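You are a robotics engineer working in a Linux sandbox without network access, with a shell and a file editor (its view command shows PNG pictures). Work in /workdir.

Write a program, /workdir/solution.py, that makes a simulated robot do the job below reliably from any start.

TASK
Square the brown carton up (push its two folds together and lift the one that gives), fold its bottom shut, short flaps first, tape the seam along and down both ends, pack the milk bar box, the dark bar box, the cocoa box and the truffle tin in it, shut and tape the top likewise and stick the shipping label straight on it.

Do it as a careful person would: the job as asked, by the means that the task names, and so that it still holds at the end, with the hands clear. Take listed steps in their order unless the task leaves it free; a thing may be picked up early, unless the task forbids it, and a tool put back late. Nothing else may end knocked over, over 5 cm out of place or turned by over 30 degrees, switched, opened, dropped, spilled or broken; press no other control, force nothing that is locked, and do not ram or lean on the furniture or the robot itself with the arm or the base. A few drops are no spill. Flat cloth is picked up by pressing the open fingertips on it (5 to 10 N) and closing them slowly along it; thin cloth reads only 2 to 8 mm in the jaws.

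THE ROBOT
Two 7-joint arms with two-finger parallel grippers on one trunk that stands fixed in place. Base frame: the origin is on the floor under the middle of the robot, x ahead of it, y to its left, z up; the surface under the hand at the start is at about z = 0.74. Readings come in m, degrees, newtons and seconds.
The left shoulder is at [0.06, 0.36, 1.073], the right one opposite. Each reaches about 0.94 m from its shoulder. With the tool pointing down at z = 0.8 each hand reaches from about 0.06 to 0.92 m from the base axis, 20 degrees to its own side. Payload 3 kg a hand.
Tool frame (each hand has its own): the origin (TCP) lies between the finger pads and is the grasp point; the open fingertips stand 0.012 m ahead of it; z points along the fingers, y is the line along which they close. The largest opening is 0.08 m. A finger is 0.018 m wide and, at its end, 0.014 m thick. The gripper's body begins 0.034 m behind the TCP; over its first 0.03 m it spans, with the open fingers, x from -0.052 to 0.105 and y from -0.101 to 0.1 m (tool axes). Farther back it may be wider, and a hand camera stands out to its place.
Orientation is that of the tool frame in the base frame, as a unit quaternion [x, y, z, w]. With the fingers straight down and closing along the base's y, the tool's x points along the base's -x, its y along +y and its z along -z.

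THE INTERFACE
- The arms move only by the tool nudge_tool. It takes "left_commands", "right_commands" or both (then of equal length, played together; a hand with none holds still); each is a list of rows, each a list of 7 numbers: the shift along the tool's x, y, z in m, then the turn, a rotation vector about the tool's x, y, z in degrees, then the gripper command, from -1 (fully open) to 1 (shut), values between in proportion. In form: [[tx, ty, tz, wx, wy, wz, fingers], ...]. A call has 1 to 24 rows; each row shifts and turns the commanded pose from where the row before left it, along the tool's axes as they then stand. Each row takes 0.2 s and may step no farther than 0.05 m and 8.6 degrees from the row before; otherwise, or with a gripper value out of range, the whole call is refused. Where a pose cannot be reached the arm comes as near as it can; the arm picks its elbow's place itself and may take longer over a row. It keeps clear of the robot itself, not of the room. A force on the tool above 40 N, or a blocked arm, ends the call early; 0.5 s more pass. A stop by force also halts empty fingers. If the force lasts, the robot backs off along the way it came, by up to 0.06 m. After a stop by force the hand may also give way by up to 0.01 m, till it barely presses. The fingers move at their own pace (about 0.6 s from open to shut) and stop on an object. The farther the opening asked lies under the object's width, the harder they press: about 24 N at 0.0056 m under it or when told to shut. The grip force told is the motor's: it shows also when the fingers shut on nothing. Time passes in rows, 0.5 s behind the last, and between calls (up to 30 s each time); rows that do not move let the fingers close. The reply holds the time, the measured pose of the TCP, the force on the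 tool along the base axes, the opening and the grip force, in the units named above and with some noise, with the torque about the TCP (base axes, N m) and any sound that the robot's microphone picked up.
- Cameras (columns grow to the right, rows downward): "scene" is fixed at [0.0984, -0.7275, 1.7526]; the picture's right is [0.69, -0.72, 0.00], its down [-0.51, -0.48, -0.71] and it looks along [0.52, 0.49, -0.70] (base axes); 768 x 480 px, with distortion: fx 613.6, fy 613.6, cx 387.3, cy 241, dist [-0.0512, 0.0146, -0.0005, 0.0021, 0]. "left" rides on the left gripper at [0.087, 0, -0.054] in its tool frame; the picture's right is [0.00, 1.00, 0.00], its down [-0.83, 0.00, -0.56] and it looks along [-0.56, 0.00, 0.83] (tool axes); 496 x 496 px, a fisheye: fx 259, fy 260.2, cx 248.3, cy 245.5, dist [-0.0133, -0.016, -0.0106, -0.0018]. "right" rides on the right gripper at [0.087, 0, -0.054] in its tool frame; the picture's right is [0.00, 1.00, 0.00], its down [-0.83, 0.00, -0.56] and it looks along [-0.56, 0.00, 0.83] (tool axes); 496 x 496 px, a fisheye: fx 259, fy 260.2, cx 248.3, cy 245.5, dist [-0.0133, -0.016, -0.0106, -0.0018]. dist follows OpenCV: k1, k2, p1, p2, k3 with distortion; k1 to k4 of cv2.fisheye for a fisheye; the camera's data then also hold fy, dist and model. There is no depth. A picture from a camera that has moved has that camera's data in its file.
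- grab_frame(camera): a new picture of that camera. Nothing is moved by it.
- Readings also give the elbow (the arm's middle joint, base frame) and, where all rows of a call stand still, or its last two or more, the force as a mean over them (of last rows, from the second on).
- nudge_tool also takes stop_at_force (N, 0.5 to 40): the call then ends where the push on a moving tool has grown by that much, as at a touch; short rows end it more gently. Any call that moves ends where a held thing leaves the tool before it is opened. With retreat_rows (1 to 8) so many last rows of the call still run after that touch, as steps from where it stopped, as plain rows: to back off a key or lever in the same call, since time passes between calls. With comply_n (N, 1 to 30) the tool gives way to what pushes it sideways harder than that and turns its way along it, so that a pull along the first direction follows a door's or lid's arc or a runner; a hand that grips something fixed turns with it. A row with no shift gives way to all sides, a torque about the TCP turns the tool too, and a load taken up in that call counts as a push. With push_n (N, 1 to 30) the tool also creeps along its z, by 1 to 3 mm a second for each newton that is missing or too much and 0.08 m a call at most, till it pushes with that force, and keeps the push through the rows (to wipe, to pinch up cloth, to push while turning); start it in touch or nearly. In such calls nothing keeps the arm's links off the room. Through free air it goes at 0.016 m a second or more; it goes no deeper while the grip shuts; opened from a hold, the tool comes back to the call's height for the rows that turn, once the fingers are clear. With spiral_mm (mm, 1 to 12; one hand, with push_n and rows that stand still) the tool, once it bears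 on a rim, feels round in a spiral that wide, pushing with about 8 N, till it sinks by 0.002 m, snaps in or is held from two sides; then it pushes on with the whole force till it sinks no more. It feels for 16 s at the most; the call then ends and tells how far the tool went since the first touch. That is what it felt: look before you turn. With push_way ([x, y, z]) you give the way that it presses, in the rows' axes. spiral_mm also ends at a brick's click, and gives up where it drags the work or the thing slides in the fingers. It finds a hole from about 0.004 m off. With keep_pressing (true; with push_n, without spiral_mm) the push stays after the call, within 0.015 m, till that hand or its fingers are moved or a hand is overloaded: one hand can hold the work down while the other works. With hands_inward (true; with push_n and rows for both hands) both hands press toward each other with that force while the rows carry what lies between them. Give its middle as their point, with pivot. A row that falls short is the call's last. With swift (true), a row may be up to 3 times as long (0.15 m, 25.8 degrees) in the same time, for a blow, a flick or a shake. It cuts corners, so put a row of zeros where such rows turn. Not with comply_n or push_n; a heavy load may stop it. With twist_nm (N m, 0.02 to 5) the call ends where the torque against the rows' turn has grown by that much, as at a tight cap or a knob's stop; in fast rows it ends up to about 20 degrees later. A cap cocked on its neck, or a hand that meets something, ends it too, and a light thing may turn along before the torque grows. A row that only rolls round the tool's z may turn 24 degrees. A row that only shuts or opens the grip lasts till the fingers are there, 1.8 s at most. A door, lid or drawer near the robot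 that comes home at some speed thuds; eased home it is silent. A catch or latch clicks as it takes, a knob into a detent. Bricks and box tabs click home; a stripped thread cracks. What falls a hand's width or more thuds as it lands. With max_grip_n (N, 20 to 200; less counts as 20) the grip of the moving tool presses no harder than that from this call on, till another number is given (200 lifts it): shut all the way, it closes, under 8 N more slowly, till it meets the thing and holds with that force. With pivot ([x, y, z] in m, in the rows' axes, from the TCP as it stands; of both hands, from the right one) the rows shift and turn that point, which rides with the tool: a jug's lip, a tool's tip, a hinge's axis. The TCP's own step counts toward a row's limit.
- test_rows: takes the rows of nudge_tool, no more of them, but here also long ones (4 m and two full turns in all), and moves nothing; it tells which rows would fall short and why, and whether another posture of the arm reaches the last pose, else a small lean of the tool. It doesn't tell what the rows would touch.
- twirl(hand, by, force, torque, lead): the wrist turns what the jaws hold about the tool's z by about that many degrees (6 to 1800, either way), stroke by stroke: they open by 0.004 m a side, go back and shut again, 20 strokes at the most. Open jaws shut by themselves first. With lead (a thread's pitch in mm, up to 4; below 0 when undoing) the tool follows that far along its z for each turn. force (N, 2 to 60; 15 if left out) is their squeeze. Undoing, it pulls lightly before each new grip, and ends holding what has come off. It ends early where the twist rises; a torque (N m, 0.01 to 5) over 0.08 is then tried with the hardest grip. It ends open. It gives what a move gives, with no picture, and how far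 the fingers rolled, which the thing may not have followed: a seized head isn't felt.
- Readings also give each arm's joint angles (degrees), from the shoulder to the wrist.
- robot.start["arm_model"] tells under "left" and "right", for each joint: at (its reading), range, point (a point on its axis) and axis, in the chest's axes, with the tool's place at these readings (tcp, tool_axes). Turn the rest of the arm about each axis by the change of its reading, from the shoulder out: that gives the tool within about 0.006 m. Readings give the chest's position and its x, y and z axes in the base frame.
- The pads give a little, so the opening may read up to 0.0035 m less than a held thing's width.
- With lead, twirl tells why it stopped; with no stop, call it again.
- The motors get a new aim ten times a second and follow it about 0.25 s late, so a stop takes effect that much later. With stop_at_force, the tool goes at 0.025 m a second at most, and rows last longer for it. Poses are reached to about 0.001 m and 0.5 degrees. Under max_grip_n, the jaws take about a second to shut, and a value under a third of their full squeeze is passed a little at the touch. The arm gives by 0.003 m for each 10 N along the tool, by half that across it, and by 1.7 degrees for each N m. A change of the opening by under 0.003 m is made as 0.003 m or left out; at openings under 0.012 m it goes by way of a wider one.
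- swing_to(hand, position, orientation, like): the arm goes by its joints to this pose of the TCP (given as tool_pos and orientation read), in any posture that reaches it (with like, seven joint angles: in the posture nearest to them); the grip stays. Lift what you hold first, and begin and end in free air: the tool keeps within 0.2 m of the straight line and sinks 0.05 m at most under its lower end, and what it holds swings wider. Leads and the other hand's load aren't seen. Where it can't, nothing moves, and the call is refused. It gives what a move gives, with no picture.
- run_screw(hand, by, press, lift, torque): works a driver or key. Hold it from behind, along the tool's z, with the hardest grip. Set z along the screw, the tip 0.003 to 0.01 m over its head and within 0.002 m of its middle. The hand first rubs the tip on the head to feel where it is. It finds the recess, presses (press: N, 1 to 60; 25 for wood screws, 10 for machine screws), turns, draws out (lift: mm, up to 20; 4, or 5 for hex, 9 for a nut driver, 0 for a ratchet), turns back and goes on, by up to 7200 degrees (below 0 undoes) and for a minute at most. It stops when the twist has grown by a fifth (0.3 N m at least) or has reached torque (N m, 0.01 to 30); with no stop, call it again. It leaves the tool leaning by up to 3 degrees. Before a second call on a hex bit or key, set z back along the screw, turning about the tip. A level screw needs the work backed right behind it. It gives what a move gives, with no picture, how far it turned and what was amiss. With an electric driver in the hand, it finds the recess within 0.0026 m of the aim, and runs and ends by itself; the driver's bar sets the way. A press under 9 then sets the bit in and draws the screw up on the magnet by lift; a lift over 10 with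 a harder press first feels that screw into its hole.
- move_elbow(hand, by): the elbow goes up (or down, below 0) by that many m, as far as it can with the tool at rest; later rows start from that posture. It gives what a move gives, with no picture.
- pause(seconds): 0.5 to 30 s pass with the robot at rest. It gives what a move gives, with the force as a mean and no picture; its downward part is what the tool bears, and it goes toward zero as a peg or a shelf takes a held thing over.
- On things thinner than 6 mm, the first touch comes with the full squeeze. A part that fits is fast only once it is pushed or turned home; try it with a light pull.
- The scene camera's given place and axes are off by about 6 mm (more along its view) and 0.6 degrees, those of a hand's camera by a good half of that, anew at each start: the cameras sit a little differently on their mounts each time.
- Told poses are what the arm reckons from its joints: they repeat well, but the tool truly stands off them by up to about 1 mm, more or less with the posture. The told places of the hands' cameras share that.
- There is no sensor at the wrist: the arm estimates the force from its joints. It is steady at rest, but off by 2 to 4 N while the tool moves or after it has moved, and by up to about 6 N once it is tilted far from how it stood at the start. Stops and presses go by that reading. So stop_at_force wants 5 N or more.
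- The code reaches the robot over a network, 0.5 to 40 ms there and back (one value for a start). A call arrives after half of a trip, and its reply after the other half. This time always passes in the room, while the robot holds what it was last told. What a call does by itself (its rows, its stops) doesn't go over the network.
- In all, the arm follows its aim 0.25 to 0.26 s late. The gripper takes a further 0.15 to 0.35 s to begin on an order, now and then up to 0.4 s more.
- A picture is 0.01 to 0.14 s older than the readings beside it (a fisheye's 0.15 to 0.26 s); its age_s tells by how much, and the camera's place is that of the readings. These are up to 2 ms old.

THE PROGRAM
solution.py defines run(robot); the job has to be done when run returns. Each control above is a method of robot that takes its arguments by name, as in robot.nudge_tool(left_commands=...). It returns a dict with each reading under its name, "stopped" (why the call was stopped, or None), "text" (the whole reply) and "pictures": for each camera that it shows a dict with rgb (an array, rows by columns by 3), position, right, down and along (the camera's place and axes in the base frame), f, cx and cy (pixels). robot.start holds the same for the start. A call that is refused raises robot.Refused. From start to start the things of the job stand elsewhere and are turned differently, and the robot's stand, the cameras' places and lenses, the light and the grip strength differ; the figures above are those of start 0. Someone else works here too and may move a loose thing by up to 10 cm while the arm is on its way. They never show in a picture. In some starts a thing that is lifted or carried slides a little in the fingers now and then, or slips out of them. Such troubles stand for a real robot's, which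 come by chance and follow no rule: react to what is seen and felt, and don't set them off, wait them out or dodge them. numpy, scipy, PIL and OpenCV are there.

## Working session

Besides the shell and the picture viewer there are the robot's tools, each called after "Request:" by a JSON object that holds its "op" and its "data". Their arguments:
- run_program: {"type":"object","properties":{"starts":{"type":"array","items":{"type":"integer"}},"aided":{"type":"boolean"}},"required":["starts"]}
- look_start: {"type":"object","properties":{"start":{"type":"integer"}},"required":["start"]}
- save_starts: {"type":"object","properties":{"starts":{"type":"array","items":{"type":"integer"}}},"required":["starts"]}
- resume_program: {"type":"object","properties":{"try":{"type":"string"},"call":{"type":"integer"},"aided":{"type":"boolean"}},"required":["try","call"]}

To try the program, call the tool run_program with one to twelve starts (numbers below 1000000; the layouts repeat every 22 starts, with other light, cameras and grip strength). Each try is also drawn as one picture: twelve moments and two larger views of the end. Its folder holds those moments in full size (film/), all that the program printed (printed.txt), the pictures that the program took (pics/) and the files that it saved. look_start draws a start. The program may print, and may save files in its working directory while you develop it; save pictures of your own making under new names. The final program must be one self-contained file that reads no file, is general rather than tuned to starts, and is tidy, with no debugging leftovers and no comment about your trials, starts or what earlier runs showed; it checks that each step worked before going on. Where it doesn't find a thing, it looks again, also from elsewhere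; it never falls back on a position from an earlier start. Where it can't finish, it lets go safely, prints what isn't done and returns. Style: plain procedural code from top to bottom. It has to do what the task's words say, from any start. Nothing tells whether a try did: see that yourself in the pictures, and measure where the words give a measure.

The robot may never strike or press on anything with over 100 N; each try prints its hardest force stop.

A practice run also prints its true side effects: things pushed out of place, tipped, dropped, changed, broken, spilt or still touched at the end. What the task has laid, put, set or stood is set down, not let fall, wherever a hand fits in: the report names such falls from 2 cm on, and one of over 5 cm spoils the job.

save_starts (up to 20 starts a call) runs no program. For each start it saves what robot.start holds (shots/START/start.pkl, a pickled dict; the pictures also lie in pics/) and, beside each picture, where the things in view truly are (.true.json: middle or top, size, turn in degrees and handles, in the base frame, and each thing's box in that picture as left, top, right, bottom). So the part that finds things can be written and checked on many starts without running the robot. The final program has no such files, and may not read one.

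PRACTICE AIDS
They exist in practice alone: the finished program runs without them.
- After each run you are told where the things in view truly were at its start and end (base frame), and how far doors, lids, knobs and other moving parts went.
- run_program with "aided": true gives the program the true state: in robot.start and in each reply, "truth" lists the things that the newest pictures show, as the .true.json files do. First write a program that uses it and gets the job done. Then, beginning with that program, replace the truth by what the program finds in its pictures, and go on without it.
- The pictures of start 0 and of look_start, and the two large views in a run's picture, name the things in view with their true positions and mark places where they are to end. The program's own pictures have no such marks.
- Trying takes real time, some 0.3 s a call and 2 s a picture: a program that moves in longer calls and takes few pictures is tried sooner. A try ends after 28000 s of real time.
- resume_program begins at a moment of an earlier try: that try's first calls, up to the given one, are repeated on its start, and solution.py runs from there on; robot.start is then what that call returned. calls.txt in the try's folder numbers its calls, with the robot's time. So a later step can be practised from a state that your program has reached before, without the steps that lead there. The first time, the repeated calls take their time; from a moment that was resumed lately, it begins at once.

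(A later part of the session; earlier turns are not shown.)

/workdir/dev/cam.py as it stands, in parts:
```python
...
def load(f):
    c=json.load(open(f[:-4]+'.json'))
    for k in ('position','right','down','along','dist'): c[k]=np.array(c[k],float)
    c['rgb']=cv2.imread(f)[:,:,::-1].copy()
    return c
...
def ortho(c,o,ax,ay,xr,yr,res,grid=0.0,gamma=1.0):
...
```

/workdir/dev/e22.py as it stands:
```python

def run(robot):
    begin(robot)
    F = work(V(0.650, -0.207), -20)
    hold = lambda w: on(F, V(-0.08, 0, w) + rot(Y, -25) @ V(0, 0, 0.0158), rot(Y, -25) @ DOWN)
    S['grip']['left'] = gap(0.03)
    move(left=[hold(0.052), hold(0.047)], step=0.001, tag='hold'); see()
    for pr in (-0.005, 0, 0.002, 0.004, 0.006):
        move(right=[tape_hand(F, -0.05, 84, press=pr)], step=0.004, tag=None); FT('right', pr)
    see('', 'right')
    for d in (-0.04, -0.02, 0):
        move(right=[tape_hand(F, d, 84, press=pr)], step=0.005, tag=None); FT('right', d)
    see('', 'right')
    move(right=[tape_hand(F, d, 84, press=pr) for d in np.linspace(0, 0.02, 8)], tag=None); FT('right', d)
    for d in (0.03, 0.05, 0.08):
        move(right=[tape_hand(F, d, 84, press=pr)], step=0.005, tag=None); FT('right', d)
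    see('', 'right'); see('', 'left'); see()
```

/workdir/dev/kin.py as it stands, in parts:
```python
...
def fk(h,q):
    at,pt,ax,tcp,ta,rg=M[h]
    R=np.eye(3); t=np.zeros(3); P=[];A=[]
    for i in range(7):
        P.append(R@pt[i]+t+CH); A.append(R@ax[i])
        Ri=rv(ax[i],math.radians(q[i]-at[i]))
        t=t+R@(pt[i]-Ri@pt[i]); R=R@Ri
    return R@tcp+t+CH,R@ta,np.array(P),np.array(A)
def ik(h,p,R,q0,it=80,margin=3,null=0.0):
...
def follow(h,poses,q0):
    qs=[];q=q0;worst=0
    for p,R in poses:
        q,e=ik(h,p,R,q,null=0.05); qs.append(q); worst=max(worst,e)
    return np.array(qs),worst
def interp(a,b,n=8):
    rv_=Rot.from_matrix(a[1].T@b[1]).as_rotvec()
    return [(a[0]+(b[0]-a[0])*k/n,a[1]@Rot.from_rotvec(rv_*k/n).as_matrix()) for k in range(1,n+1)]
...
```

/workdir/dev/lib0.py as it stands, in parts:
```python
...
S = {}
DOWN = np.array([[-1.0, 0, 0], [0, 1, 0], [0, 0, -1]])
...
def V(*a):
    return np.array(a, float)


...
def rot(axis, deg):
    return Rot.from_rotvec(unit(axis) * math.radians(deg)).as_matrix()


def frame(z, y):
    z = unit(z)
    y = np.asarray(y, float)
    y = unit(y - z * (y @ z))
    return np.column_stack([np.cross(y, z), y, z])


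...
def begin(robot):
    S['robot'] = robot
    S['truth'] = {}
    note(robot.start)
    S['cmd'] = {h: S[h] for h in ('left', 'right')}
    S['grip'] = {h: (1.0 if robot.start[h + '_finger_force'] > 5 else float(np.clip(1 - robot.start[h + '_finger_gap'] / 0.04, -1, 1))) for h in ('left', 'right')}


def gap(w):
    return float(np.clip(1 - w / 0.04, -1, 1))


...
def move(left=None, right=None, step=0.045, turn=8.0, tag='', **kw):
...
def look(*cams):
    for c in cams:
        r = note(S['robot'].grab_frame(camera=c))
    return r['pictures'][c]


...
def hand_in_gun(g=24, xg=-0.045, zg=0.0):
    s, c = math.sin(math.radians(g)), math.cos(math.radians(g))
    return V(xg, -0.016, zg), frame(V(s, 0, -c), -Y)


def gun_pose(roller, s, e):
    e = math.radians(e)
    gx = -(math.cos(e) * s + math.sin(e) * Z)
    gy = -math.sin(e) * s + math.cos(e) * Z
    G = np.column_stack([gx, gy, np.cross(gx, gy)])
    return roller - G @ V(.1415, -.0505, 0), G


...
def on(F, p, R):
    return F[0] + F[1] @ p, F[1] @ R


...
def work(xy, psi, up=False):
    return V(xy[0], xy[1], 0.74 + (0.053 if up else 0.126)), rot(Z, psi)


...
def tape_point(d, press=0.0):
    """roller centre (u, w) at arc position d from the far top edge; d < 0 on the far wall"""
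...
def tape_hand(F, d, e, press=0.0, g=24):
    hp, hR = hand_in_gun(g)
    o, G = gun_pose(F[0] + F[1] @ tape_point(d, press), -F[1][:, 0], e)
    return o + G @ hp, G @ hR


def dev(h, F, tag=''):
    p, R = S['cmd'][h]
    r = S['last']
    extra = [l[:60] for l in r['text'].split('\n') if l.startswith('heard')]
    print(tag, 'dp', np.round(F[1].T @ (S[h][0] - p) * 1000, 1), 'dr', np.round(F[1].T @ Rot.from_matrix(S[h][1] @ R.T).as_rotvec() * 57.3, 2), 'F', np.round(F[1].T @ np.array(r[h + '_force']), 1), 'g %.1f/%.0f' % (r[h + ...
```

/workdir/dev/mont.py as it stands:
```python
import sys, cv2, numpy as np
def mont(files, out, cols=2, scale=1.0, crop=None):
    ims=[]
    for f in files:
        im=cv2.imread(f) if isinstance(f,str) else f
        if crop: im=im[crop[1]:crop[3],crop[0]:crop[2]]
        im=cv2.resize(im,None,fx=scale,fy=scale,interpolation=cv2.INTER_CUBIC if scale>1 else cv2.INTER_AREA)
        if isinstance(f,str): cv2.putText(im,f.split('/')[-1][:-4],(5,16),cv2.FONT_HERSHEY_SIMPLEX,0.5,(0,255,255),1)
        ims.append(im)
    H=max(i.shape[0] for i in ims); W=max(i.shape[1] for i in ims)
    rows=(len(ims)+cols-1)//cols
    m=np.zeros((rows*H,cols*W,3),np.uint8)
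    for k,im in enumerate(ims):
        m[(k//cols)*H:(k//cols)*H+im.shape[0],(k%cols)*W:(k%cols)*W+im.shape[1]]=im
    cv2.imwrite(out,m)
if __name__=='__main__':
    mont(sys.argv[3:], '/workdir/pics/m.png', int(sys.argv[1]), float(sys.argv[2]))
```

Request:
{"op": "resume_program", "data": {"try": "027_start11", "call": 114, "aided": true}}

```text
start 11: the program ran to its end; ended at 188 s after 20 calls; force stops 0; side effects: pk carton back bottom is still touched; pk carton front bottom is still touched; pk gun is still touched; picture: runs/035_start11/film.png
truly, at the start (base frame, m): brown carton middle [0.724, -0.2, 0.742], turned -84.0 degrees; milk bar box middle [0.609, 0.029, 0.758], turned 110.0 degrees; brown carton inside top [0.679, -0.204, 0.818], turned -84.0 degrees; dark bar box middle [0.73, 0.03, 0.758], turned 166.0 degrees; cocoa box middle [0.711, 0.191, 0.758], turned 106.0 degrees; truffle tin middle [0.608, 0.157, 0.758], turned -12.0 degrees; shipping label middle [0.909, 0.049, 0.815], turned -90.0 degrees; brown carton back bottom flap middle [0.65, -0.358, 0.751], turned to 0.0 degrees (shut 90.0, open 0.0); brown carton back wall middle [0.739, -0.349, 0.751], turned to 178.0 degrees (shut 90.0, open 0.0); brown carton front bottom flap middle [0.635, -0.208, 0.742], turned to 0.0 degrees (shut 90.0, open 0.0); brown carton left bottom flap middle [0.636, -0.173, 0.748], turned to 0.0 degrees (shut 90.0, open 0.0); brown carton left wall middle [0.72, -0.165, 0.748], turned to 2.0 degrees (shut 90.0, open 0.0); brown carton back top flap middle [0.827, -0.34, 0.751], turned to 0.0 degrees (shut 90.0, open 0.0); brown carton front top flap middle [0.812, -0.191, 0.742], turned to 0.0 degrees (shut 90.0, open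 0.0); brown carton left top flap middle [0.805, -0.156, 0.748], turned to 0.0 degrees (shut 90.0, open 0.0); red tape gun middle [0.819, -0.595, 0.769], turned -14.0 degrees
truly, at the end (base frame, m): brown carton middle [0.622, -0.281, 0.867], turned -19.0 degrees; milk bar box middle [0.609, 0.029, 0.758], turned 110.0 degrees; brown carton inside top [0.647, -0.208, 0.911], turned -19.0 degrees; dark bar box middle [0.73, 0.03, 0.758], turned 166.0 degrees; cocoa box middle [0.711, 0.191, 0.758], turned 106.0 degrees; truffle tin middle [0.608, 0.157, 0.758], turned -12.0 degrees; shipping label middle [0.909, 0.049, 0.815], turned -90.0 degrees; brown carton left bottom flap middle [0.58, -0.186, 0.913], turned to 90.0 degrees (shut 90.0, open 0.0); brown carton left wall middle [0.544, -0.172, 0.866], turned to 87.5 degrees (shut 90.0, open 0.0); red tape gun middle [0.855, -0.28, 0.977], turned 1.0 degrees; brown carton front bottom flap middle [0.634, -0.245, 0.917], turned to 90.3 degrees (shut 90.0, open 0.0); brown carton back bottom flap middle [0.665, -0.174, 0.917], turned to 90.3 degrees (shut 90.0, open 0.0); brown carton back wall middle [0.678, -0.138, 0.867], turned to 92.5 degrees (shut 90.0, open 0.0); brown carton left top flap middle [0.544, -0.172, 0.781], turned to -0.3 degrees (shut 90.0, open 0.0); brown carton right bottom flap middle [0.72, -0.232, 0.913], turned to 90.0 degrees (shut 90.0, open 0.0); brown carton right wall middle [0.755, -0.246, 0.867], turned to 87.5 degrees (shut 90.0, open 0.0)
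truly, parts that move: brown carton back bottom flap turns from 90 (shut) to 0 (open) degrees: 0 at the start, 0 to 90.3 on the way, 90.3 at the end; brown carton back wall turns from 90 (shut) to 0 (open) degrees: 178 at the start, 92.2 to 178 on the way, 92.5 at the end; brown carton front bottom flap turns from 90 (shut) to 0 (open) degrees: 0 at the start, 0 to 90.3 on the way, 90.3 at the end; brown carton left bottom flap turns from 90 (shut) to 0 (open) degrees: 0 at the start, 0 to 90 on the way, 90 at the end; brown carton left wall turns from 90 (shut) to 0 (open) degrees: 2 at the start, 2 to 87.8 on the way, 87.5 at the end; brown carton back top flap turns from 90 (shut) to 0 (open) degrees: 0 at the start, 0 to 0 on the way, 0 at the end; brown carton front top flap turns from 90 (shut) to 0 (open) degrees: 0 at the start, 0 to 2.8 on the way, 2.5 at the end; brown carton left top flap turns from 90 (shut) to 0 (open) degrees: 0 at the start, -0.3 to 0 on the way, -0.3 at the end
free dp [-0.3  0.1 -0.2] dr [ 0.09  0.6  -0.09] F [-4.2  0.3 -3.9] g 21.8/23 [] 
-0.002 dp [ 0.4 -0.2  0.2] dr [ 0.07  0.29 -0.1 ] F [-1.2  0.7 -2.9] g 21.8/23 [] 
0 dp [ 0.3 -0.3 -0.2] dr [ 0.06 -0.01 -0.11] F [-1.6  1.  -3.5] g 21.8/24 [] 
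0.001 dp [0.4 0.2 0.2] dr [-0.08 -0.22 -0.15] F [-1.4  0.8 -3.3] g 21.8/23 [] 
0.002 dp [0.9 0.  0.3] dr [ 0.13 -0.27 -0.27] F [-0.7  0.6 -2.7] g 22.1/23 [] 
0.003 dp [ 0.7 -0.7  0.4] dr [ 0.23 -0.71 -0.38] F [ 1.   1.5 -1.8] g 22.1/23 [] 
0.004 dp [ 0.9 -0.5  1. ] dr [ 0.19 -0.75 -0.3 ] F [ 1.4  1.8 -2.2] g 22.1/23 [] 
0.005 dp [ 1.1 -0.5  0.8] dr [ 0.17 -0.96 -0.44] F [ 2.7 -0.5 -0.7] g 22.1/23 [] 
0.006 dp [ 1.5 -0.7  1.5] dr [ 0.17 -1.05 -0.31] F [ 1.2  0.9 -0.8] g 22.1/23 [] 
-0.046 dp [ 0.9 -0.7 -0.1] dr [ 0.01 -0.83 -0.26] F [ 0.  -0.4 -5.7] g 22.1/23 [] 
-0.040 dp [ 0.9 -0.4 -1. ] dr [-0.03 -0.87 -0.19] F [-0.1 -0.  -6.1] g 22.1/23 [] 
-0.034 dp [ 1.4 -0.5 -0.3] dr [ 0.01 -0.83 -0.26] F [ 0.7  1.2 -6.1] g 22.1/23 [] 
-0.028 dp [ 1.3 -0.3 -0.2] dr [ 0.06 -0.75 -0.2 ] F [ 0.3 -0.8 -5.6] g 22.1/23 [] 
-0.022 dp [ 1.3 -0.3 -0. ] dr [-0.02 -0.7  -0.18] F [ 0.2 -0.8 -6.5] g 22.1/23 [] 
-0.016 dp [ 0.8 -0.5  0.4] dr [ 0.06 -0.75 -0.2 ] F [ 0.5  1.8 -7. ] g 22.1/23 [] 
-0.010 dp [ 0.9 -0.5  0.4] dr [ 0.06 -0.75 -0.2 ] F [ 1.3 -0.1 -5.8] g 22.1/22 [] 
-0.004 dp [ 1.  -0.6  0.6] dr [-0.02 -0.7  -0.18] F [ 0.3  0.5 -5.5] g 22.1/23 [] 
off t=188 |l 0.569 -0.179 0.932 F[0, 0, 26] g30.7 |r 0.834 -0.274 1.023 F[-2, 1, -4] g22.1
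```

```bash
cd /workdir/dev; cat > /tmp/a.py <<'E'
import sys; sys.path.insert(0,'/workdir/dev')
import cam, mont, glob, numpy as np
from lib0 import *
F = work(V(0.650, -0.207), -20)
ims=[]
for f in sorted(glob.glob('/workdir/runs/035_start11/pics/*right.png'))[-1:]:
    c=cam.load(f)
    ims.append(cam.ortho(c,F[0]+F[1]@V(0.1136,0,0),F[1][:,1],Z,(-0.1,0.1),(-0.08,0.08),0.0005,0.0,0.5))
    ims.append(cv2.imread(f)[:400,96:])
mont.mont(ims,'/workdir/pics/m.png',3)
E
python3 /tmp/a.py
```

```text
(no output)
```

View /workdir/pics/m.png

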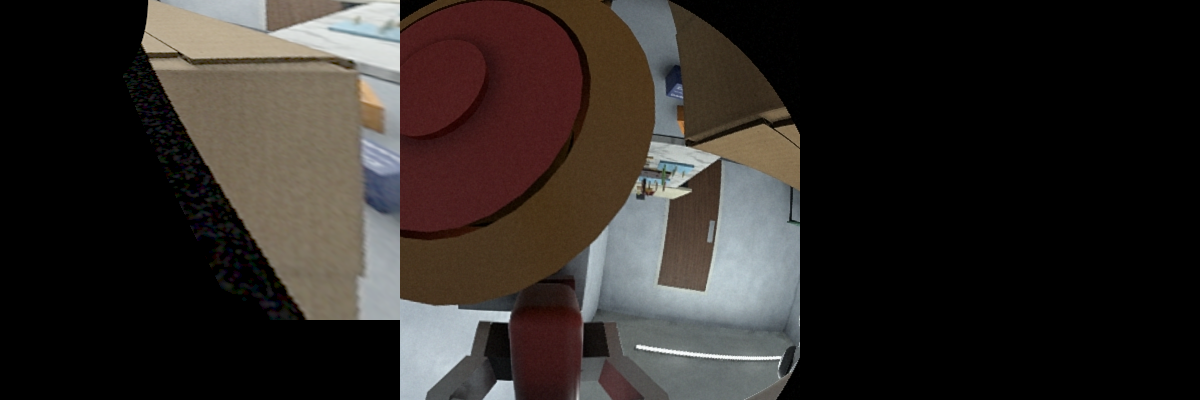

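```bash
cd /workdir/dev; cat ../runs/028*/printed.txt | cut -c1-170 | grep -v KW; echo; cat ../runs/027*/printed.txt | cut -c1-170 | grep -v KW | tail -22; diff <(tail -15 ../runs/027*/solution.py) <(tail -15 e22.py) | head -3; python3 mont.py 3 0.9 $(ls ../runs/030*/pics/*.png | tail -3 | head -2) $(ls ../runs/032*/pics/*left.png | tail -1)
```

```text
 t=168.9 right [ 0.7691 -0.2505  1.1218] F [-1.8  1.5 -4.1] T [ 0.25 -0.14 -0.2 ] gap 0.0221 [-2, 21, -1, 97, 76, 63, -116] 
0.03 t=170.0 right [ 0.7592 -0.2469  1.1225] F [-1.3  1.  -1.7] T [ 0.18  0.07 -0.15] gap 0.0221 [-2, 19, 0, 100, 77, 62, -116] 
0.04 t=171.1 right [ 0.7502 -0.2436  1.1221] F [-0.6  0.4  4.5] T [ 0.07 -0.01 -0.24] gap 0.0221 [-2, 17, 0, 102, 77, 62, -117] 
0.06 t=172.6 right [ 0.7315 -0.2372  1.1222] F [-0.2  0.2  4. ] T [ 0.13 -0.06  0.  ] gap 0.0221 [-1, 14, 0, 106, 78, 61, -118] 
0.09 t=174.3 right [ 0.7025 -0.2259  1.1221] F [ 0.1 -0.2  2.2] T [ 0.31 -0.11 -0.02] gap 0.0221 [0, 9, 1, 112, 79, 59, -120] 
0.01 t=175.5 right [ 0.7028 -0.2257  1.1299] F [-1.4  0.6 -5.3] T [ 0.19 -0.17 -0.19] gap 0.0221 [-1, 9, 1, 112, 79, 59, -119] 
0.03 t=177.0 right [ 0.7034 -0.2261  1.1494] F [-2.2  0.9 -4.7] T [ 0.24 -0.09 -0.26] gap 0.0221 [-1, 8, 1, 111, 78, 60, -116] 
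0.06 t=178.9 right [ 0.7028 -0.2261  1.1796] F [-3.7  1.3 -6.3] T [ 0.32 -0.17 -0.33] gap 0.0221 [-1, 6, 1, 109, 76, 61, -113] 

hold t=159 |l 0.570 -0.177 0.932 F[0, -1, 19] g31.0 |r 0.801 -0.261 1.058 F[-2, 0, -3] g21.8
-0.005 t=159.9 right [ 0.7867 -0.2569  1.0582] F [-2.2  1.3 -5.5] T [ 0.29 -0.2  -0.25] gap 0.0218 [-2, 28, -1, 95, 79, 62, -122] 
0 t=160.8 right [ 0.7824 -0.2551  1.0579] F [-1.9  1.2 -5.3] T [ 0.25 -0.23 -0.22] gap 0.0218 [-2, 27, -1, 96, 80, 61, -123] 
0.002 t=161.5 right [ 0.7809 -0.2547  1.0588] F [-0.9  0.1 -5.7] T [ 0.17 -0.39 -0.17] gap 0.0218 [-2, 26, 0, 97, 80, 61, -123] 
0.004 t=162.2 right [ 0.7794 -0.2543  1.0588] F [ 0.2 -0.8 -4.8] T [ 0.04 -0.61 -0.22] gap 0.0221 [-2, 26, 0, 97, 80, 61, -123] 
0.006 t=162.9 right [ 0.7776 -0.2543  1.0585] F [ 1.2 -0.1 -4.5] T [-0.13 -0.85 -0.21] gap 0.0221 [-2, 26, 0, 98, 80, 61, -124] 
-0.04 t=164.0 right [ 0.7769 -0.2539  1.0679] F [ 2.4 -0.4 -4.4] T [-0.22 -0.64 -0.24] gap 0.0221 [-2, 25, 0, 98, 79, 61, -123] 
-0.02 t=165.3 right [ 0.7767 -0.2537  1.0876] F [ 1.7 -0.3 -5.1] T [-0.13 -0.8  -0.25] gap 0.0221 [-2, 24, -1, 97, 78, 61, -121] 
0 t=166.8 right [ 0.7773 -0.2537  1.1072] F [ 0.3  0.6 -4.7] T [-0.17 -0.74 -0.3 ] gap 0.0221 [-2, 23, -1, 96, 77, 62, -118] 
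0 t=168.9 right [ 0.7707 -0.2512  1.1155] F [ 0.7 -0.7 -3.1] T [-0.13 -0.87 -0.29] gap 0.0221 [-2, 21, -1, 98, 77, 62, -119] 
0.03 t=170.0 right [ 0.7612 -0.2485  1.1153] F [ 3.  -0.7 -0.1] T [-0.08 -0.83 -0.26] gap 0.0230 [-2, 19, 0, 100, 78, 61, -120] 
0.05 t=171.5 right [ 0.7427 -0.2411  1.1156] F [ 4.2  0.2 -0.4] T [-0.07 -0.96 -0.26] gap 0.0253 [-1, 16, 0, 105, 79, 60, -121] 
0.08 t=173.2 right [ 0.7145 -0.2313  1.1175] F [4.  0.8 0.8] T [ 0.05 -1.06 -0.08] gap 0.0288 [-1, 11, 1, 111, 80, 59, -123] 
```

View /workdir/pics/m.png

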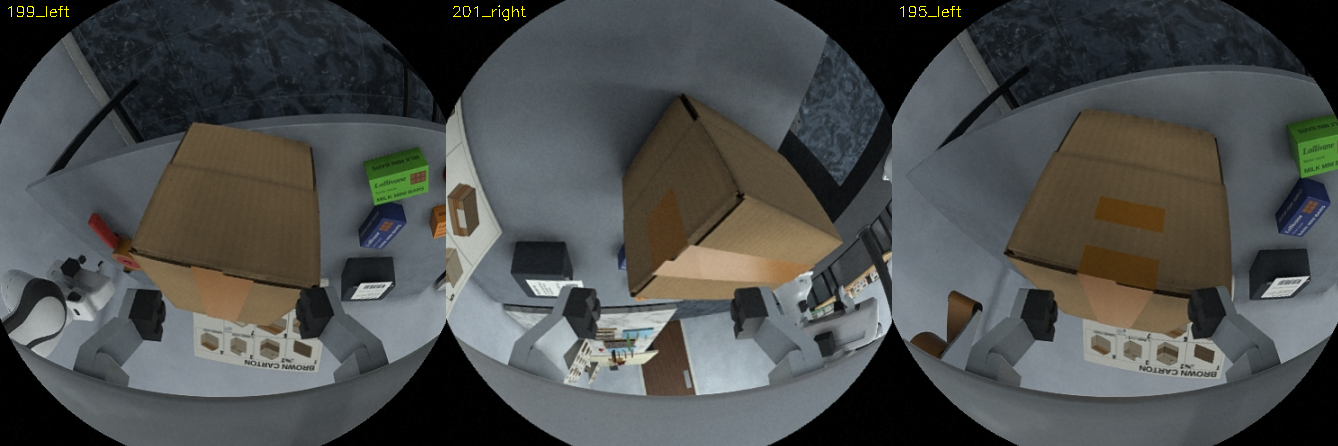

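```bash
cd /workdir/dev; cat > e30.py <<'E'

def run(robot):
    begin(robot)
    F = work(V(0.650, -0.207), -20)
    hold = lambda w: on(F, V(-0.08, 0, w) + rot(Y, -25) @ V(0, 0, 0.0158), rot(Y, -25) @ DOWN)
    S['grip']['left'] = gap(0.03)
    move(left=[hold(0.052), hold(0.047)], step=0.001, tag=None)
    E = 88
    move(right=[tape_hand(F, -0.052, E, press=-0.01)], tag=None); dev('right', F, 'free')
    for pr in (-0.002, 0.001, 0.002, 0.003, 0.004, 0.005, 0.006, 0.007, 0.008, 0.01, 0.012, 0.015):
        r = move(right=[tape_hand(F, -0.052, E, press=pr), tape_hand(F, -0.035, E, press=pr), tape_hand(F, -0.052, E, press=pr)], step=0.004, tag=None); dev('right', F, pr)
        if 'rip' in r['text']: break
    move(right=[tape_hand(F, -0.052, E, press=-0.02), tape_hand(F, -0.085, 84, press=-0.055)], step=0.02, tag='off'); look('right')
    move(right=[tape_hand(F, -0.052, E, press=-0.02), tape_hand(F, -0.052, E, press=pr)], step=0.004, tag=None); dev('right', F, pr)
    for d in np.arange(-0.046, 0.001, 0.006):
        move(right=[tape_hand(F, d, E, press=pr)], step=0.003, tag=None); dev('right', F, '%.3f' % d)
    move(right=[tape_hand(F, d, E, press=-0.02), tape_hand(F, -0.085, 84, press=-0.055)], step=0.02, tag='off'); look('right')
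E
cat lib0.py e30.py > ../solution.py
```

```text
(no output)
```

Request:
{"op": "resume_program", "data": {"try": "027_start11", "call": 114, "aided": true}}

```text
start 11: the program ran to its end; ended at 199 s after 23 calls; force stops 0; side effects: pk carton back bottom is still touched; pk carton front bottom is still touched; pk gun is still touched; picture: runs/036_start11/film.png
truly, at the start (base frame, m): brown carton middle [0.724, -0.2, 0.742], turned -84.0 degrees; milk bar box middle [0.609, 0.029, 0.758], turned 110.0 degrees; brown carton inside top [0.679, -0.204, 0.818], turned -84.0 degrees; dark bar box middle [0.73, 0.03, 0.758], turned 166.0 degrees; cocoa box middle [0.711, 0.191, 0.758], turned 106.0 degrees; truffle tin middle [0.608, 0.157, 0.758], turned -12.0 degrees; shipping label middle [0.909, 0.049, 0.815], turned -90.0 degrees; brown carton back bottom flap middle [0.65, -0.358, 0.751], turned to 0.0 degrees (shut 90.0, open 0.0); brown carton back wall middle [0.739, -0.349, 0.751], turned to 178.0 degrees (shut 90.0, open 0.0); brown carton front bottom flap middle [0.635, -0.208, 0.742], turned to 0.0 degrees (shut 90.0, open 0.0); brown carton left bottom flap middle [0.636, -0.173, 0.748], turned to 0.0 degrees (shut 90.0, open 0.0); brown carton left wall middle [0.72, -0.165, 0.748], turned to 2.0 degrees (shut 90.0, open 0.0); brown carton back top flap middle [0.827, -0.34, 0.751], turned to 0.0 degrees (shut 90.0, open 0.0); brown carton front top flap middle [0.812, -0.191, 0.742], turned to 0.0 degrees (shut 90.0, open 0.0); brown carton left top flap middle [0.805, -0.156, 0.748], turned to 0.0 degrees (shut 90.0, open 0.0); red tape gun middle [0.819, -0.595, 0.769], turned -14.0 degrees
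truly, at the end (base frame, m): brown carton middle [0.621, -0.28, 0.867], turned -19.0 degrees; milk bar box middle [0.609, 0.029, 0.758], turned 110.0 degrees; brown carton inside top [0.646, -0.208, 0.911], turned -19.0 degrees; dark bar box middle [0.73, 0.03, 0.758], turned 166.0 degrees; cocoa box middle [0.711, 0.191, 0.758], turned 106.0 degrees; truffle tin middle [0.608, 0.157, 0.758], turned -12.0 degrees; shipping label middle [0.909, 0.049, 0.815], turned -90.0 degrees; brown carton left bottom flap middle [0.579, -0.186, 0.913], turned to 90.0 degrees (shut 90.0, open 0.0); brown carton left wall middle [0.544, -0.172, 0.866], turned to 87.5 degrees (shut 90.0, open 0.0); red tape gun middle [0.855, -0.279, 0.976], turned 3.0 degrees; brown carton front bottom flap middle [0.634, -0.244, 0.917], turned to 90.3 degrees (shut 90.0, open 0.0); brown carton back bottom flap middle [0.665, -0.174, 0.917], turned to 90.3 degrees (shut 90.0, open 0.0); brown carton back wall middle [0.678, -0.137, 0.867], turned to 92.5 degrees (shut 90.0, open 0.0); brown carton left top flap middle [0.544, -0.172, 0.781], turned to -0.3 degrees (shut 90.0, open 0.0); brown carton right bottom flap middle [0.719, -0.232, 0.914], turned to 90.0 degrees (shut 90.0, open 0.0); brown carton right wall middle [0.755, -0.246, 0.867], turned to 87.5 degrees (shut 90.0, open 0.0)
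truly, parts that move: brown carton back bottom flap turns from 90 (shut) to 0 (open) degrees: 0 at the start, 0 to 90.3 on the way, 90.3 at the end; brown carton back wall turns from 90 (shut) to 0 (open) degrees: 178 at the start, 92.2 to 178 on the way, 92.5 at the end; brown carton front bottom flap turns from 90 (shut) to 0 (open) degrees: 0 at the start, 0 to 90.3 on the way, 90.3 at the end; brown carton left bottom flap turns from 90 (shut) to 0 (open) degrees: 0 at the start, 0 to 90 on the way, 90 at the end; brown carton left wall turns from 90 (shut) to 0 (open) degrees: 2 at the start, 2 to 87.8 on the way, 87.5 at the end; brown carton back top flap turns from 90 (shut) to 0 (open) degrees: 0 at the start, 0 to 0 on the way, 0 at the end; brown carton front top flap turns from 90 (shut) to 0 (open) degrees: 0 at the start, 0 to 2.4 on the way, 2.3 at the end; brown carton left top flap turns from 90 (shut) to 0 (open) degrees: 0 at the start, -0.3 to 0 on the way, -0.3 at the end
free dp [ 0.2 -0.5  0.1] dr [ 0.17  0.21 -0.1 ] F [-3.3 -0.3 -4.5] g 21.8/23 [] 
-0.002 dp [-0.1 -0.2 -0.1] dr [ 0.17  0.21 -0.1 ] F [-2.5  1.9 -4.1] g 21.8/23 [] 
0.001 dp [ 0.4  0.1 -0.2] dr [ 0.18 -0.22 -0.19] F [-2.9  1.4 -4.3] g 21.8/23 [] 
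0.002 dp [ 0.7  0.7 -0.7] dr [ 0.2  -0.36 -0.28] F [-1.4  0.4 -3.4] g 22.1/23 [] 
0.003 dp [0.6 0.2 0.1] dr [ 0.12 -0.57 -0.12] F [ 0.7  0.1 -2.8] g 22.1/24 [] 
0.004 dp [1.  0.2 0.3] dr [ 0.12 -0.57 -0.12] F [ 0.8 -0.1 -2.4] g 22.1/23 [] 
0.005 dp [ 1.   0.3 -0.5] dr [ 0.16 -0.79 -0.07] F [ 0.2 -0.2 -3.3] g 22.1/23 [] 
0.006 dp [1. 0. 0.] dr [ 0.19 -0.93 -0.16] F [ 0.7  0.1 -3.2] g 22.1/23 [] 
0.007 dp [1.1 0.1 0.1] dr [ 0.13 -1.01 -0.21] F [ 0.4  0.9 -3.7] g 22.1/23 ['heard: rip'] 
off t=185 |l 0.569 -0.178 0.932 F[1, 0, 26] g30.7 |r 0.834 -0.274 1.022 F[-3, 0, -3] g22.1
    >> heard: snap
0.007 dp [ 1.1 -0.5  0.5] dr [-0.05 -1.   -0.28] F [ 2.1  0.1 -4.5] g 22.1/23 [] 
-0.046 dp [ 1.6 -0.6  0.2] dr [-0.02 -0.78 -0.14] F [ 1.6  1.8 -5.5] g 22.1/23 [] 
-0.040 dp [ 1.1 -0.8 -0.1] dr [ 0.16 -0.79 -0.07] F [ 0.7 -0.4 -4.7] g 22.1/23 [] 
-0.034 dp [ 1.8 -0.5 -0.4] dr [-0.05 -0.65 -0.06] F [ 0.1 -0.8 -5.6] g 22.1/23 [] 
-0.028 dp [ 0.9 -0.4 -0.7] dr [ 0.16 -0.79 -0.07] F [-0.1 -0.4 -4.1] g 22.1/23 [] 
-0.022 dp [ 1.  -0.6 -0.9] dr [ 0.1  -0.79 -0.26] F [ 0.1 -1.  -6. ] g 22.1/23 [] 
-0.016 dp [ 1.3 -0.7 -0.6] dr [ 0.02 -0.73 -0.22] F [-0.3 -1.2 -5.4] g 22.1/23 [] 
-0.010 dp [ 1.1 -0.6 -0.1] dr [ 0.02 -0.73 -0.22] F [ 0.8  1.1 -5.1] g 22.1/22 [] 
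-0.004 dp [ 1.7 -0.5 -0.3] dr [-0.14 -0.51 -0.16] F [ 1.1 -1.5 -5.2] g 22.1/23 [] 
off t=199 |l 0.569 -0.178 0.932 F[1, 0, 26] g30.7 |r 0.834 -0.274 1.022 F[-3, 2, -4] g21.8
```

```bash
cd /workdir/dev; sed -i 's/035_start11/036_start11/; s/\[-1:\]/[-2:]/; /400,96/d' /tmp/a.py; python3 /tmp/a.py
```

```text
(no output)
```

View /workdir/pics/m.png

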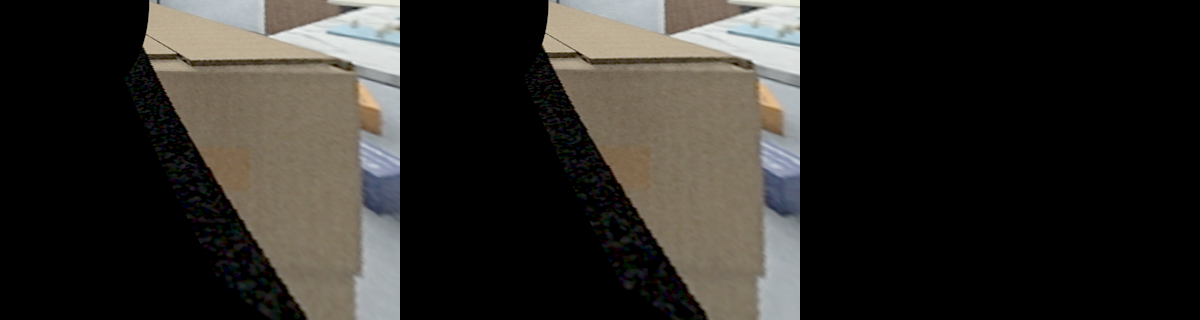

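```bash
cd /workdir/dev
cat > k6.py <<'E'
import kin, numpy as np, sys
from lib0 import *
def th(F,d,e,g=24,xg=-0.037):
    hp,hR=hand_in_gun(g,xg); o,G=gun_pose(F[0]+F[1]@tape_point(d,0.005),-F[1][:,0],e); return o+G@hp,G@hR
for up in (False,True):
  for psi in (-45,-35,-25,-15,-5):
    for cx,cy in ((0.68,-0.2),(0.72,-0.2),(0.76,-0.2),(0.68,-0.27),(0.72,-0.27),(0.76,-0.27)):
        F=work((cx,cy),psi,up)
        P=[th(F,-0.05,78),th(F,0.02,78),th(F,0.13,60),th(F,0.24,15),th(F,0.27,8),th(F,0.315,8),th(F,0.315,50)]
        path=[P[0]]
        for a,b in zip(P,P[1:]): path+=kin.interp(a,b,4)
        q,e=kin.ik('right',*P[0],[-1,31,-2,91,78,64,-117],null=0.2)
        qs,w=kin.follow('right',path,q)
        print(up,psi,cx,cy,'w%.3f'%max(w,e),np.round(qs[0]).astype(int).tolist(),np.round(qs[20]).astype(int).tolist())
E
python3 k6.py
```

```text
False -45 0.68 -0.2 w0.150 [1, 17, 2, 111, 104, 34, -137] [-52, -42, 94, 140, 161, 33, -206]
False -45 0.72 -0.2 w0.067 [-1, 24, 4, 102, 100, 33, -133] [132, 96, -77, 126, 161, 13, -144]
False -45 0.76 -0.2 w0.133 [-2, 30, 6, 93, 94, 32, -128] [109, 43, -75, 129, 161, 35, -206]
False -45 0.68 -0.27 w0.135 [-5, 17, 1, 111, 98, 41, -135] [-48, -43, 86, 151, 161, 43, -206]
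False -45 0.72 -0.27 w0.081 [-7, 24, 3, 102, 95, 39, -132] [-45, -96, 103, 137, 161, 22, -144]
False -45 0.76 -0.27 w0.083 [-8, 30, 5, 93, 90, 38, -127] [127, 96, -79, 133, 161, 25, -147]
False -35 0.68 -0.2 w0.087 [-3, 21, 5, 106, 93, 42, -133] [-30, -96, 104, 146, 161, 25, -143]
False -35 0.72 -0.2 w0.091 [-4, 28, 7, 97, 89, 41, -129] [-38, -96, 102, 142, 161, 30, -146]
False -35 0.76 -0.2 w0.105 [-5, 35, 8, 87, 84, 41, -124] [117, 44, -82, 144, 161, 53, -206]
False -35 0.68 -0.27 w0.104 [-9, 21, 3, 105, 89, 49, -132] [-43, -46, 81, 164, 161, 60, -206]
False -35 0.72 -0.27 w0.097 [-10, 28, 5, 96, 85, 48, -128] [-54, -46, 88, 158, 161, 62, -206]
False -35 0.76 -0.27 w0.090 [-10, 35, 6, 86, 81, 47, -124] [-64, -46, 94, 152, 161, 63, -206]
False -25 0.68 -0.2 w0.090 [-5, 25, 7, 100, 84, 51, -130] [-40, -47, 83, 166, 161, 67, -206]
False -25 0.72 -0.2 w0.082 [-6, 32, 8, 90, 80, 50, -126] [-51, -47, 89, 161, 161, 70, -206]
False -25 0.76 -0.2 w0.075 [-6, 40, 8, 78, 75, 51, -121] [-61, -48, 95, 155, 161, 72, -206]
False -25 0.68 -0.27 w0.074 [-10, 26, 4, 99, 80, 57, -130] [-48, -50, 85, 171, 161, 78, -206]
False -25 0.72 -0.27 w0.066 [-11, 33, 6, 88, 77, 57, -126] [-57, -50, 89, 168, 161, 82, -206]
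False -25 0.76 -0.27 w0.059 [-11, 41, 6, 77, 74, 57, -121] [-66, -51, 94, 162, 161, 83, -206]
False -15 0.68 -0.2 w0.062 [-6, 30, 7, 92, 76, 59, -128] [-51, -52, 90, 171, 161, 88, -206]
False -15 0.72 -0.2 w0.052 [-7, 38, 8, 81, 72, 60, -124] [-58, -53, 92, 168, 161, 92, -206]
False -15 0.76 -0.2 w0.045 [-6, 47, 8, 67, 69, 61, -118] [-67, -54, 97, 162, 161, 93, -206]
False -15 0.68 -0.27 w0.064 [-11, 31, 5, 91, 73, 66, -129] [-73, -59, 99, 171, 161, 110, -206]
False -15 0.72 -0.27 w0.039 [-11, 39, 6, 79, 71, 66, -124] [-72, -59, 97, 171, 161, 108, -206]
False -15 0.76 -0.27 w0.032 [-11, 48, 7, 65, 68, 67, -119] [-77, -59, 99, 166, 161, 107, -206]
False -5 0.68 -0.2 w0.050 [-7, 36, 8, 84, 69, 68, -127] [-75, -65, 102, 171, 161, 122, -206]
False -5 0.72 -0.2 w0.027 [-6, 44, 8, 70, 66, 70, -122] [-74, -64, 100, 171, 161, 118, -206]
False -5 0.76 -0.2 w0.020 [-5, 56, 8, 51, 63, 73, -114] [-80, -65, 102, 165, 161, 118, -206]
False -5 0.68 -0.27 w0.048 [-11, 37, 6, 82, 67, 75, -128] [-94, -76, 107, 171, 161, 144, -206]
False -5 0.72 -0.27 w0.018 [-11, 46, 7, 68, 65, 76, -123] [-90, -72, 104, 171, 161, 136, -206]
False -5 0.76 -0.27 w0.012 [-10, 58, 7, 47, 62, 79, -115] [-94, -72, 105, 165, 161, 134, -206]
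True -45 0.68 -0.2 w0.176 [0, 24, 2, 110, 112, 37, -148] [115, 42, -73, 138, 161, 40, -206]
True -45 0.72 -0.2 w0.166 [-2, 30, 5, 102, 107, 34, -143] [106, 44, -68, 133, 161, 40, -206]
True -45 0.76 -0.2 w0.157 [-4, 37, 8, 92, 101, 32, -138] [98, 46, -64, 127, 161, 40, -206]
True -45 0.68 -0.27 w0.162 [-7, 24, 2, 111, 105, 42, -145] [117, 42, -79, 149, 161, 51, -206]
True -45 0.72 -0.27 w0.154 [-9, 30, 5, 102, 101, 39, -141] [108, 44, -74, 144, 161, 51, -206]
True -45 0.76 -0.27 w0.145 [-10, 37, 7, 92, 96, 37, -136] [99, 45, -69, 137, 161, 50, -206]
True -35 0.68 -0.2 w0.149 [-5, 28, 7, 106, 98, 42, -142] [-58, -44, 101, 152, 161, 57, -206]
True -35 0.72 -0.2 w0.140 [-6, 34, 9, 96, 94, 41, -138] [113, 45, -75, 147, 161, 58, -206]
True -35 0.76 -0.2 w0.131 [-7, 41, 10, 86, 88, 39, -132] [105, 47, -70, 141, 161, 58, -206]
True -35 0.68 -0.27 w0.135 [-11, 28, 5, 105, 93, 48, -141] [-60, -45, 97, 161, 161, 68, -206]
True -35 0.72 -0.27 w0.126 [-12, 34, 7, 96, 89, 46, -137] [111, 46, -78, 155, 161, 69, -206]
True -35 0.76 -0.27 w0.118 [-12, 41, 9, 85, 84, 45, -131] [103, 48, -73, 149, 161, 69, -206]
True -25 0.68 -0.2 w0.122 [-7, 32, 9, 100, 87, 49, -138] [-57, -47, 99, 163, 161, 75, -206]
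True -25 0.72 -0.2 w0.112 [-8, 39, 10, 90, 83, 48, -133] [114, 49, -77, 157, 161, 77, -206]
True -25 0.76 -0.2 w0.103 [-7, 46, 11, 78, 78, 48, -127] [106, 50, -73, 151, 161, 77, -206]
True -25 0.68 -0.27 w0.107 [-12, 32, 7, 99, 83, 55, -138] [-62, -51, 97, 171, 161, 88, -206]
True -25 0.72 -0.27 w0.099 [-12, 39, 8, 89, 80, 54, -133] [-72, -52, 103, 164, 161, 89, -206]
True -25 0.76 -0.27 w0.091 [-12, 46, 8, 77, 76, 55, -127] [100, 54, -74, 157, 161, 89, -206]
True -15 0.68 -0.2 w0.095 [-8, 37, 10, 93, 78, 57, -135] [-62, -54, 101, 171, 161, 96, -206]
True -15 0.72 -0.2 w0.086 [-8, 44, 10, 81, 74, 57, -130] [108, 56, -74, 164, 161, 98, -206]
True -15 0.76 -0.2 w0.077 [-6, 52, 10, 68, 70, 59, -124] [101, 58, -72, 158, 161, 98, -206]
True -15 0.68 -0.27 w0.084 [-12, 37, 7, 91, 75, 63, -135] [-79, -61, 108, 171, 161, 114, -206]
True -15 0.72 -0.27 w0.074 [-12, 44, 8, 80, 72, 63, -130] [-82, -62, 108, 168, 161, 112, -206]
True -15 0.76 -0.27 w0.066 [-11, 53, 8, 65, 69, 65, -124] [92, 63, -71, 161, 161, 111, -206]
True -5 0.68 -0.2 w0.073 [-7, 42, 9, 84, 70, 65, -133] [-78, -66, 109, 171, 161, 122, -206]
True -5 0.72 -0.2 w0.064 [-7, 50, 9, 71, 67, 67, -127] [-83, -67, 110, 166, 161, 122, -206]
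True -5 0.76 -0.2 w0.055 [-5, 61, 9, 52, 64, 70, -120] [91, 68, -69, 159, 161, 121, -206]
True -5 0.68 -0.27 w0.066 [-12, 42, 7, 83, 68, 72, -134] [-93, -76, 112, 171, 161, 139, -206]
True -5 0.72 -0.27 w0.057 [-11, 51, 8, 69, 65, 73, -128] [-96, -75, 112, 166, 161, 137, -206]
True -5 0.76 -0.27 w0.049 [-10, 63, 8, 48, 62, 76, -120] [80, 76, -68, 160, 161, 134, -206]
```

```bash
cd /workdir/dev; cat > k6.py <<'E'
import kin, numpy as np, sys
from lib0 import *
def hg(g,xg): return V(xg,-0.016,0), frame(V(math.sin(math.radians(g)),0,-math.cos(math.radians(g))),Y)
def th(F,d,e,g=16,xg=-0.037):
    hp,hR=hg(g,xg); o,G=gun_pose(F[0]+F[1]@tape_point(d,0.005),-F[1][:,0],e); return o+G@hp,G@hR
for up in (False,True):
  for psi in (-35,-20,-5):
    for cx,cy in ((0.655,-0.205),(0.69,-0.205),(0.73,-0.205),(0.69,-0.27)):
        F=work((cx,cy),psi,up)
        P=[th(F,-0.05,78),th(F,0.02,78),th(F,0.13,60),th(F,0.24,15),th(F,0.27,8),th(F,0.315,8),th(F,0.315,50)]
        path=[P[0]]
        for a,b in zip(P,P[1:]): path+=kin.interp(a,b,4)
        q,e=kin.ik('right',*P[0],[-1,31,-2,91,78,64,60],null=0.2)
        qs,w=kin.follow('right',path,q)
        print(up,psi,cx,cy,'w%.3f'%max(w,e),np.round(qs[0]).astype(int).tolist(),np.round(qs[20]).astype(int).tolist(), np.round(kin.fk('right',qs[20])[2][3],2))
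E
python3 k6.py
```

```text
False -35 0.655 -0.205 w0.032 [-9, 19, 8, 112, 101, 50, 38] [124, -65, -109, 160, 160, 66, -140] [ 0.29 -0.56  1.18]
False -35 0.69 -0.205 w0.031 [-10, 24, 10, 104, 98, 48, 40] [125, -64, -108, 155, 160, 61, -138] [ 0.29 -0.56  1.19]
False -35 0.73 -0.205 w0.025 [-11, 31, 12, 95, 94, 47, 44] [126, -65, -108, 148, 159, 57, -136] [ 0.3  -0.55  1.19]
False -35 0.69 -0.27 w0.005 [-14, 25, 7, 103, 94, 54, 42] [115, -50, -106, 160, 154, 60, -123] [ 0.24 -0.56  1.26]
False -20 0.655 -0.205 w0.000 [-10, 26, 8, 102, 87, 62, 43] [110, -22, -95, 170, 142, 68, -94] [ 0.18 -0.45  1.36]
False -20 0.69 -0.205 w0.000 [-10, 32, 9, 93, 85, 61, 46] [7, 3, 15, 167, 147, 78, -77] [ 0.15 -0.33  1.39]
False -20 0.73 -0.205 w0.000 [-9, 39, 10, 82, 81, 61, 51] [-7, 7, 26, 160, 144, 75, -77] [ 0.18 -0.34  1.38]
False -20 0.69 -0.27 w0.000 [-14, 32, 6, 92, 82, 67, 47] [57, 1, -49, 170, 133, 82, -75] [ 0.14 -0.34  1.39]
False -5 0.655 -0.205 w0.009 [-8, 34, 7, 90, 77, 74, 47] [83, -50, -96, 170, 93, 38, -82] [ 0.11 -0.62  1.27]
False -5 0.69 -0.205 w0.000 [-8, 40, 7, 79, 75, 75, 51] [-9, 3, 8, 166, 109, 84, -72] [ 0.16 -0.36  1.38]
False -5 0.73 -0.205 w0.000 [-7, 50, 8, 64, 72, 76, 57] [-16, 7, 15, 160, 109, 82, -70] [ 0.18 -0.37  1.38]
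False -5 0.69 -0.27 w0.000 [-12, 42, 5, 77, 73, 81, 51] [-19, 4, 4, 165, 95, 87, -71] [ 0.16 -0.39  1.38]
True -35 0.655 -0.205 w0.008 [-12, 26, 12, 111, 104, 50, 29] [-42, 63, 57, 155, 152, 75, -133] [ 0.33 -0.51  1.18]
True -35 0.69 -0.205 w0.003 [-13, 31, 14, 104, 101, 48, 32] [-41, 60, 57, 151, 153, 71, -129] [ 0.33 -0.5   1.19]
True -35 0.73 -0.205 w0.000 [-13, 38, 15, 94, 97, 46, 36] [-39, 58, 57, 145, 153, 68, -124] [ 0.33 -0.49  1.2 ]
True -35 0.69 -0.27 w0.000 [-17, 32, 10, 103, 96, 54, 34] [-51, 54, 56, 156, 145, 69, -123] [ 0.29 -0.54  1.22]
True -20 0.655 -0.205 w0.000 [-12, 33, 11, 102, 89, 60, 36] [-30, 30, 41, 164, 136, 79, -102] [ 0.27 -0.42  1.32]
True -20 0.69 -0.205 w0.000 [-11, 38, 11, 93, 86, 59, 40] [-34, 33, 44, 159, 134, 74, -100] [ 0.28 -0.44  1.31]
True -20 0.73 -0.205 w0.000 [-11, 45, 12, 82, 82, 59, 45] [-36, 36, 46, 153, 133, 69, -99] [ 0.28 -0.45  1.3 ]
True -20 0.69 -0.27 w0.000 [-15, 39, 8, 91, 83, 65, 40] [-33, 26, 33, 162, 124, 79, -94] [ 0.25 -0.43  1.33]
True -5 0.655 -0.205 w0.000 [-9, 40, 8, 89, 77, 72, 41] [-25, 22, 20, 164, 105, 82, -89] [ 0.24 -0.42  1.34]
True -5 0.69 -0.205 w0.000 [-8, 46, 8, 79, 75, 73, 45] [-28, 24, 24, 159, 105, 79, -86] [ 0.25 -0.43  1.33]
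True -5 0.73 -0.205 w0.000 [-7, 55, 9, 64, 73, 74, 51] [-31, 27, 27, 153, 104, 76, -83] [ 0.26 -0.44  1.32]
True -5 0.69 -0.27 w0.000 [-12, 48, 6, 77, 73, 79, 45] [-31, 23, 14, 158, 93, 83, -83] [ 0.24 -0.44  1.33]
```

```bash
cd /workdir/dev; cat > /tmp/b.py <<'E'
import json,glob,numpy as np,cv2
img=np.full((5*250,4*330,3),255,np.uint8)
for s in range(20):
    T={}
    for f in glob.glob('/workdir/shots/%d/pics/*.true.json'%s):
        d=json.load(open(f))
        for t in (d if isinstance(d,list) else d['things']): T[t['name']]=t
    ox,oy=(s%4)*330,(s//4)*250
    px=lambda x,y:(int(ox+(0.4-y)*270),int(oy+240-(x-0.45)*270*1.0-40))
    cv2.putText(img,str(s),(ox+3,oy+30),0,0.6,(0,0,0),1)
    cv2.line(img,px(0.53,0.4),px(0.53,-0.8),(0,0,0),1)
    for y in (0,-0.2): cv2.line(img,px(0.5,y),px(1.0,y),(200,200,200),1)
    cv2.line(img,px(0.7,0.4),px(0.7,-0.8),(200,200,200),1)
    def rect(c,yaw,x0,x1,y0,y1,col,th=-1):
        a=np.radians(yaw); R=np.array([[np.cos(a),-np.sin(a)],[np.sin(a),np.cos(a)]])
        P=np.array([px(*(np.array(c[:2])+R@[x,y])) for x,y in ((x0,y0),(x1,y0),(x1,y1),(x0,y1))])
        cv2.fillPoly(img,[P],col) if th<0 else cv2.polylines(img,[P],True,col,th)
    t=T['brown carton']; rect(t['centre'],t['yaw']+90,-.127,.127,-.26,.11,(130,170,210))
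    for n,col in (('milk bar box',(0,180,0)),('dark bar box',(180,0,0)),('cocoa box',(0,140,255)),('truffle tin',(0,0,200)),('red tape gun',(100,100,160)),('shipping label',(90,90,90))):
        if n in T: t=T[n]; a,b=t['size'][:2]; rect(t['centre'],t['yaw'],-a/2,a/2,-b/2,b/2,col)
    rect((0.69,-0.205),-10,-.114,.114,-.079,.079,(0,0,0),1)
cv2.imwrite('/workdir/pics/m.png',img)
E
python3 /tmp/b.py
```

```text
Traceback (most recent call last):
  File "/tmp/b.py", line 18, in <module>
    t=T['brown carton']; rect(t['centre'],t['yaw']+90,-.127,.127,-.26,.11,(130,170,210))
      ~^^^^^^^^^^^^^^^^
KeyError: 'brown carton'
```

View /workdir/pics/m.png

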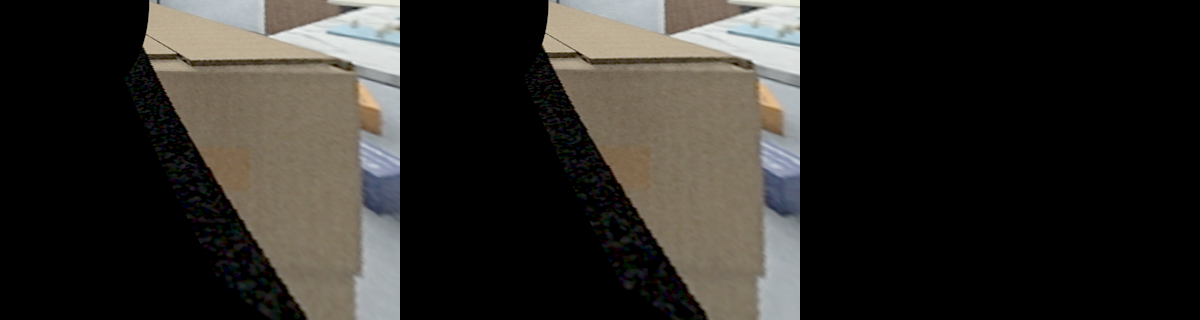

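```bash
cd /workdir/dev; python3 - <<'E'
import json,glob
for s in range(20):
    T={}
    for f in glob.glob('/workdir/shots/%d/pics/*.true.json'%s):
        d=json.load(open(f))
        for t in (d if isinstance(d,list) else d['things']): T[t['name']]=t
    if 'brown carton' not in T: print(s,list(T))
E
python3 - <<'E'
s=open('/tmp/b.py').read()
s=s.replace("    t=T['brown carton'];","    if 'brown carton' in T: t=T['brown carton'];")
open('/tmp/b.py','w').write(s)
E
python3 /tmp/b.py
```

```text
0 ['milk bar box', 'brown carton inside', 'dark bar box', 'cocoa box', 'truffle tin', 'shipping label', 'brown carton back bottom flap', 'brown carton right bottom flap', 'brown carton back wall', 'brown carton right wall', 'brown carton front bottom flap', 'brown carton left bottom flap', 'brown carton back top flap', 'brown carton left wall', 'brown carton right top flap', 'brown carton front top flap']
5 ['milk bar box', 'brown carton inside', 'dark bar box', 'cocoa box', 'truffle tin', 'shipping label', 'brown carton back bottom flap', 'brown carton front bottom flap', 'brown carton left bottom flap', 'brown carton back wall', 'brown carton left wall', 'brown carton back top flap', 'brown carton front top flap', 'brown carton left top flap']
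13 ['milk bar box', 'brown carton inside', 'dark bar box', 'cocoa box', 'truffle tin', 'shipping label', 'brown carton back bottom flap', 'brown carton front bottom flap', 'brown carton left bottom flap', 'brown carton right bottom flap', 'brown carton back wall', 'brown carton left wall', 'brown carton right wall', 'brown carton back top flap', 'brown carton front top flap', 'brown carton left top flap']
```

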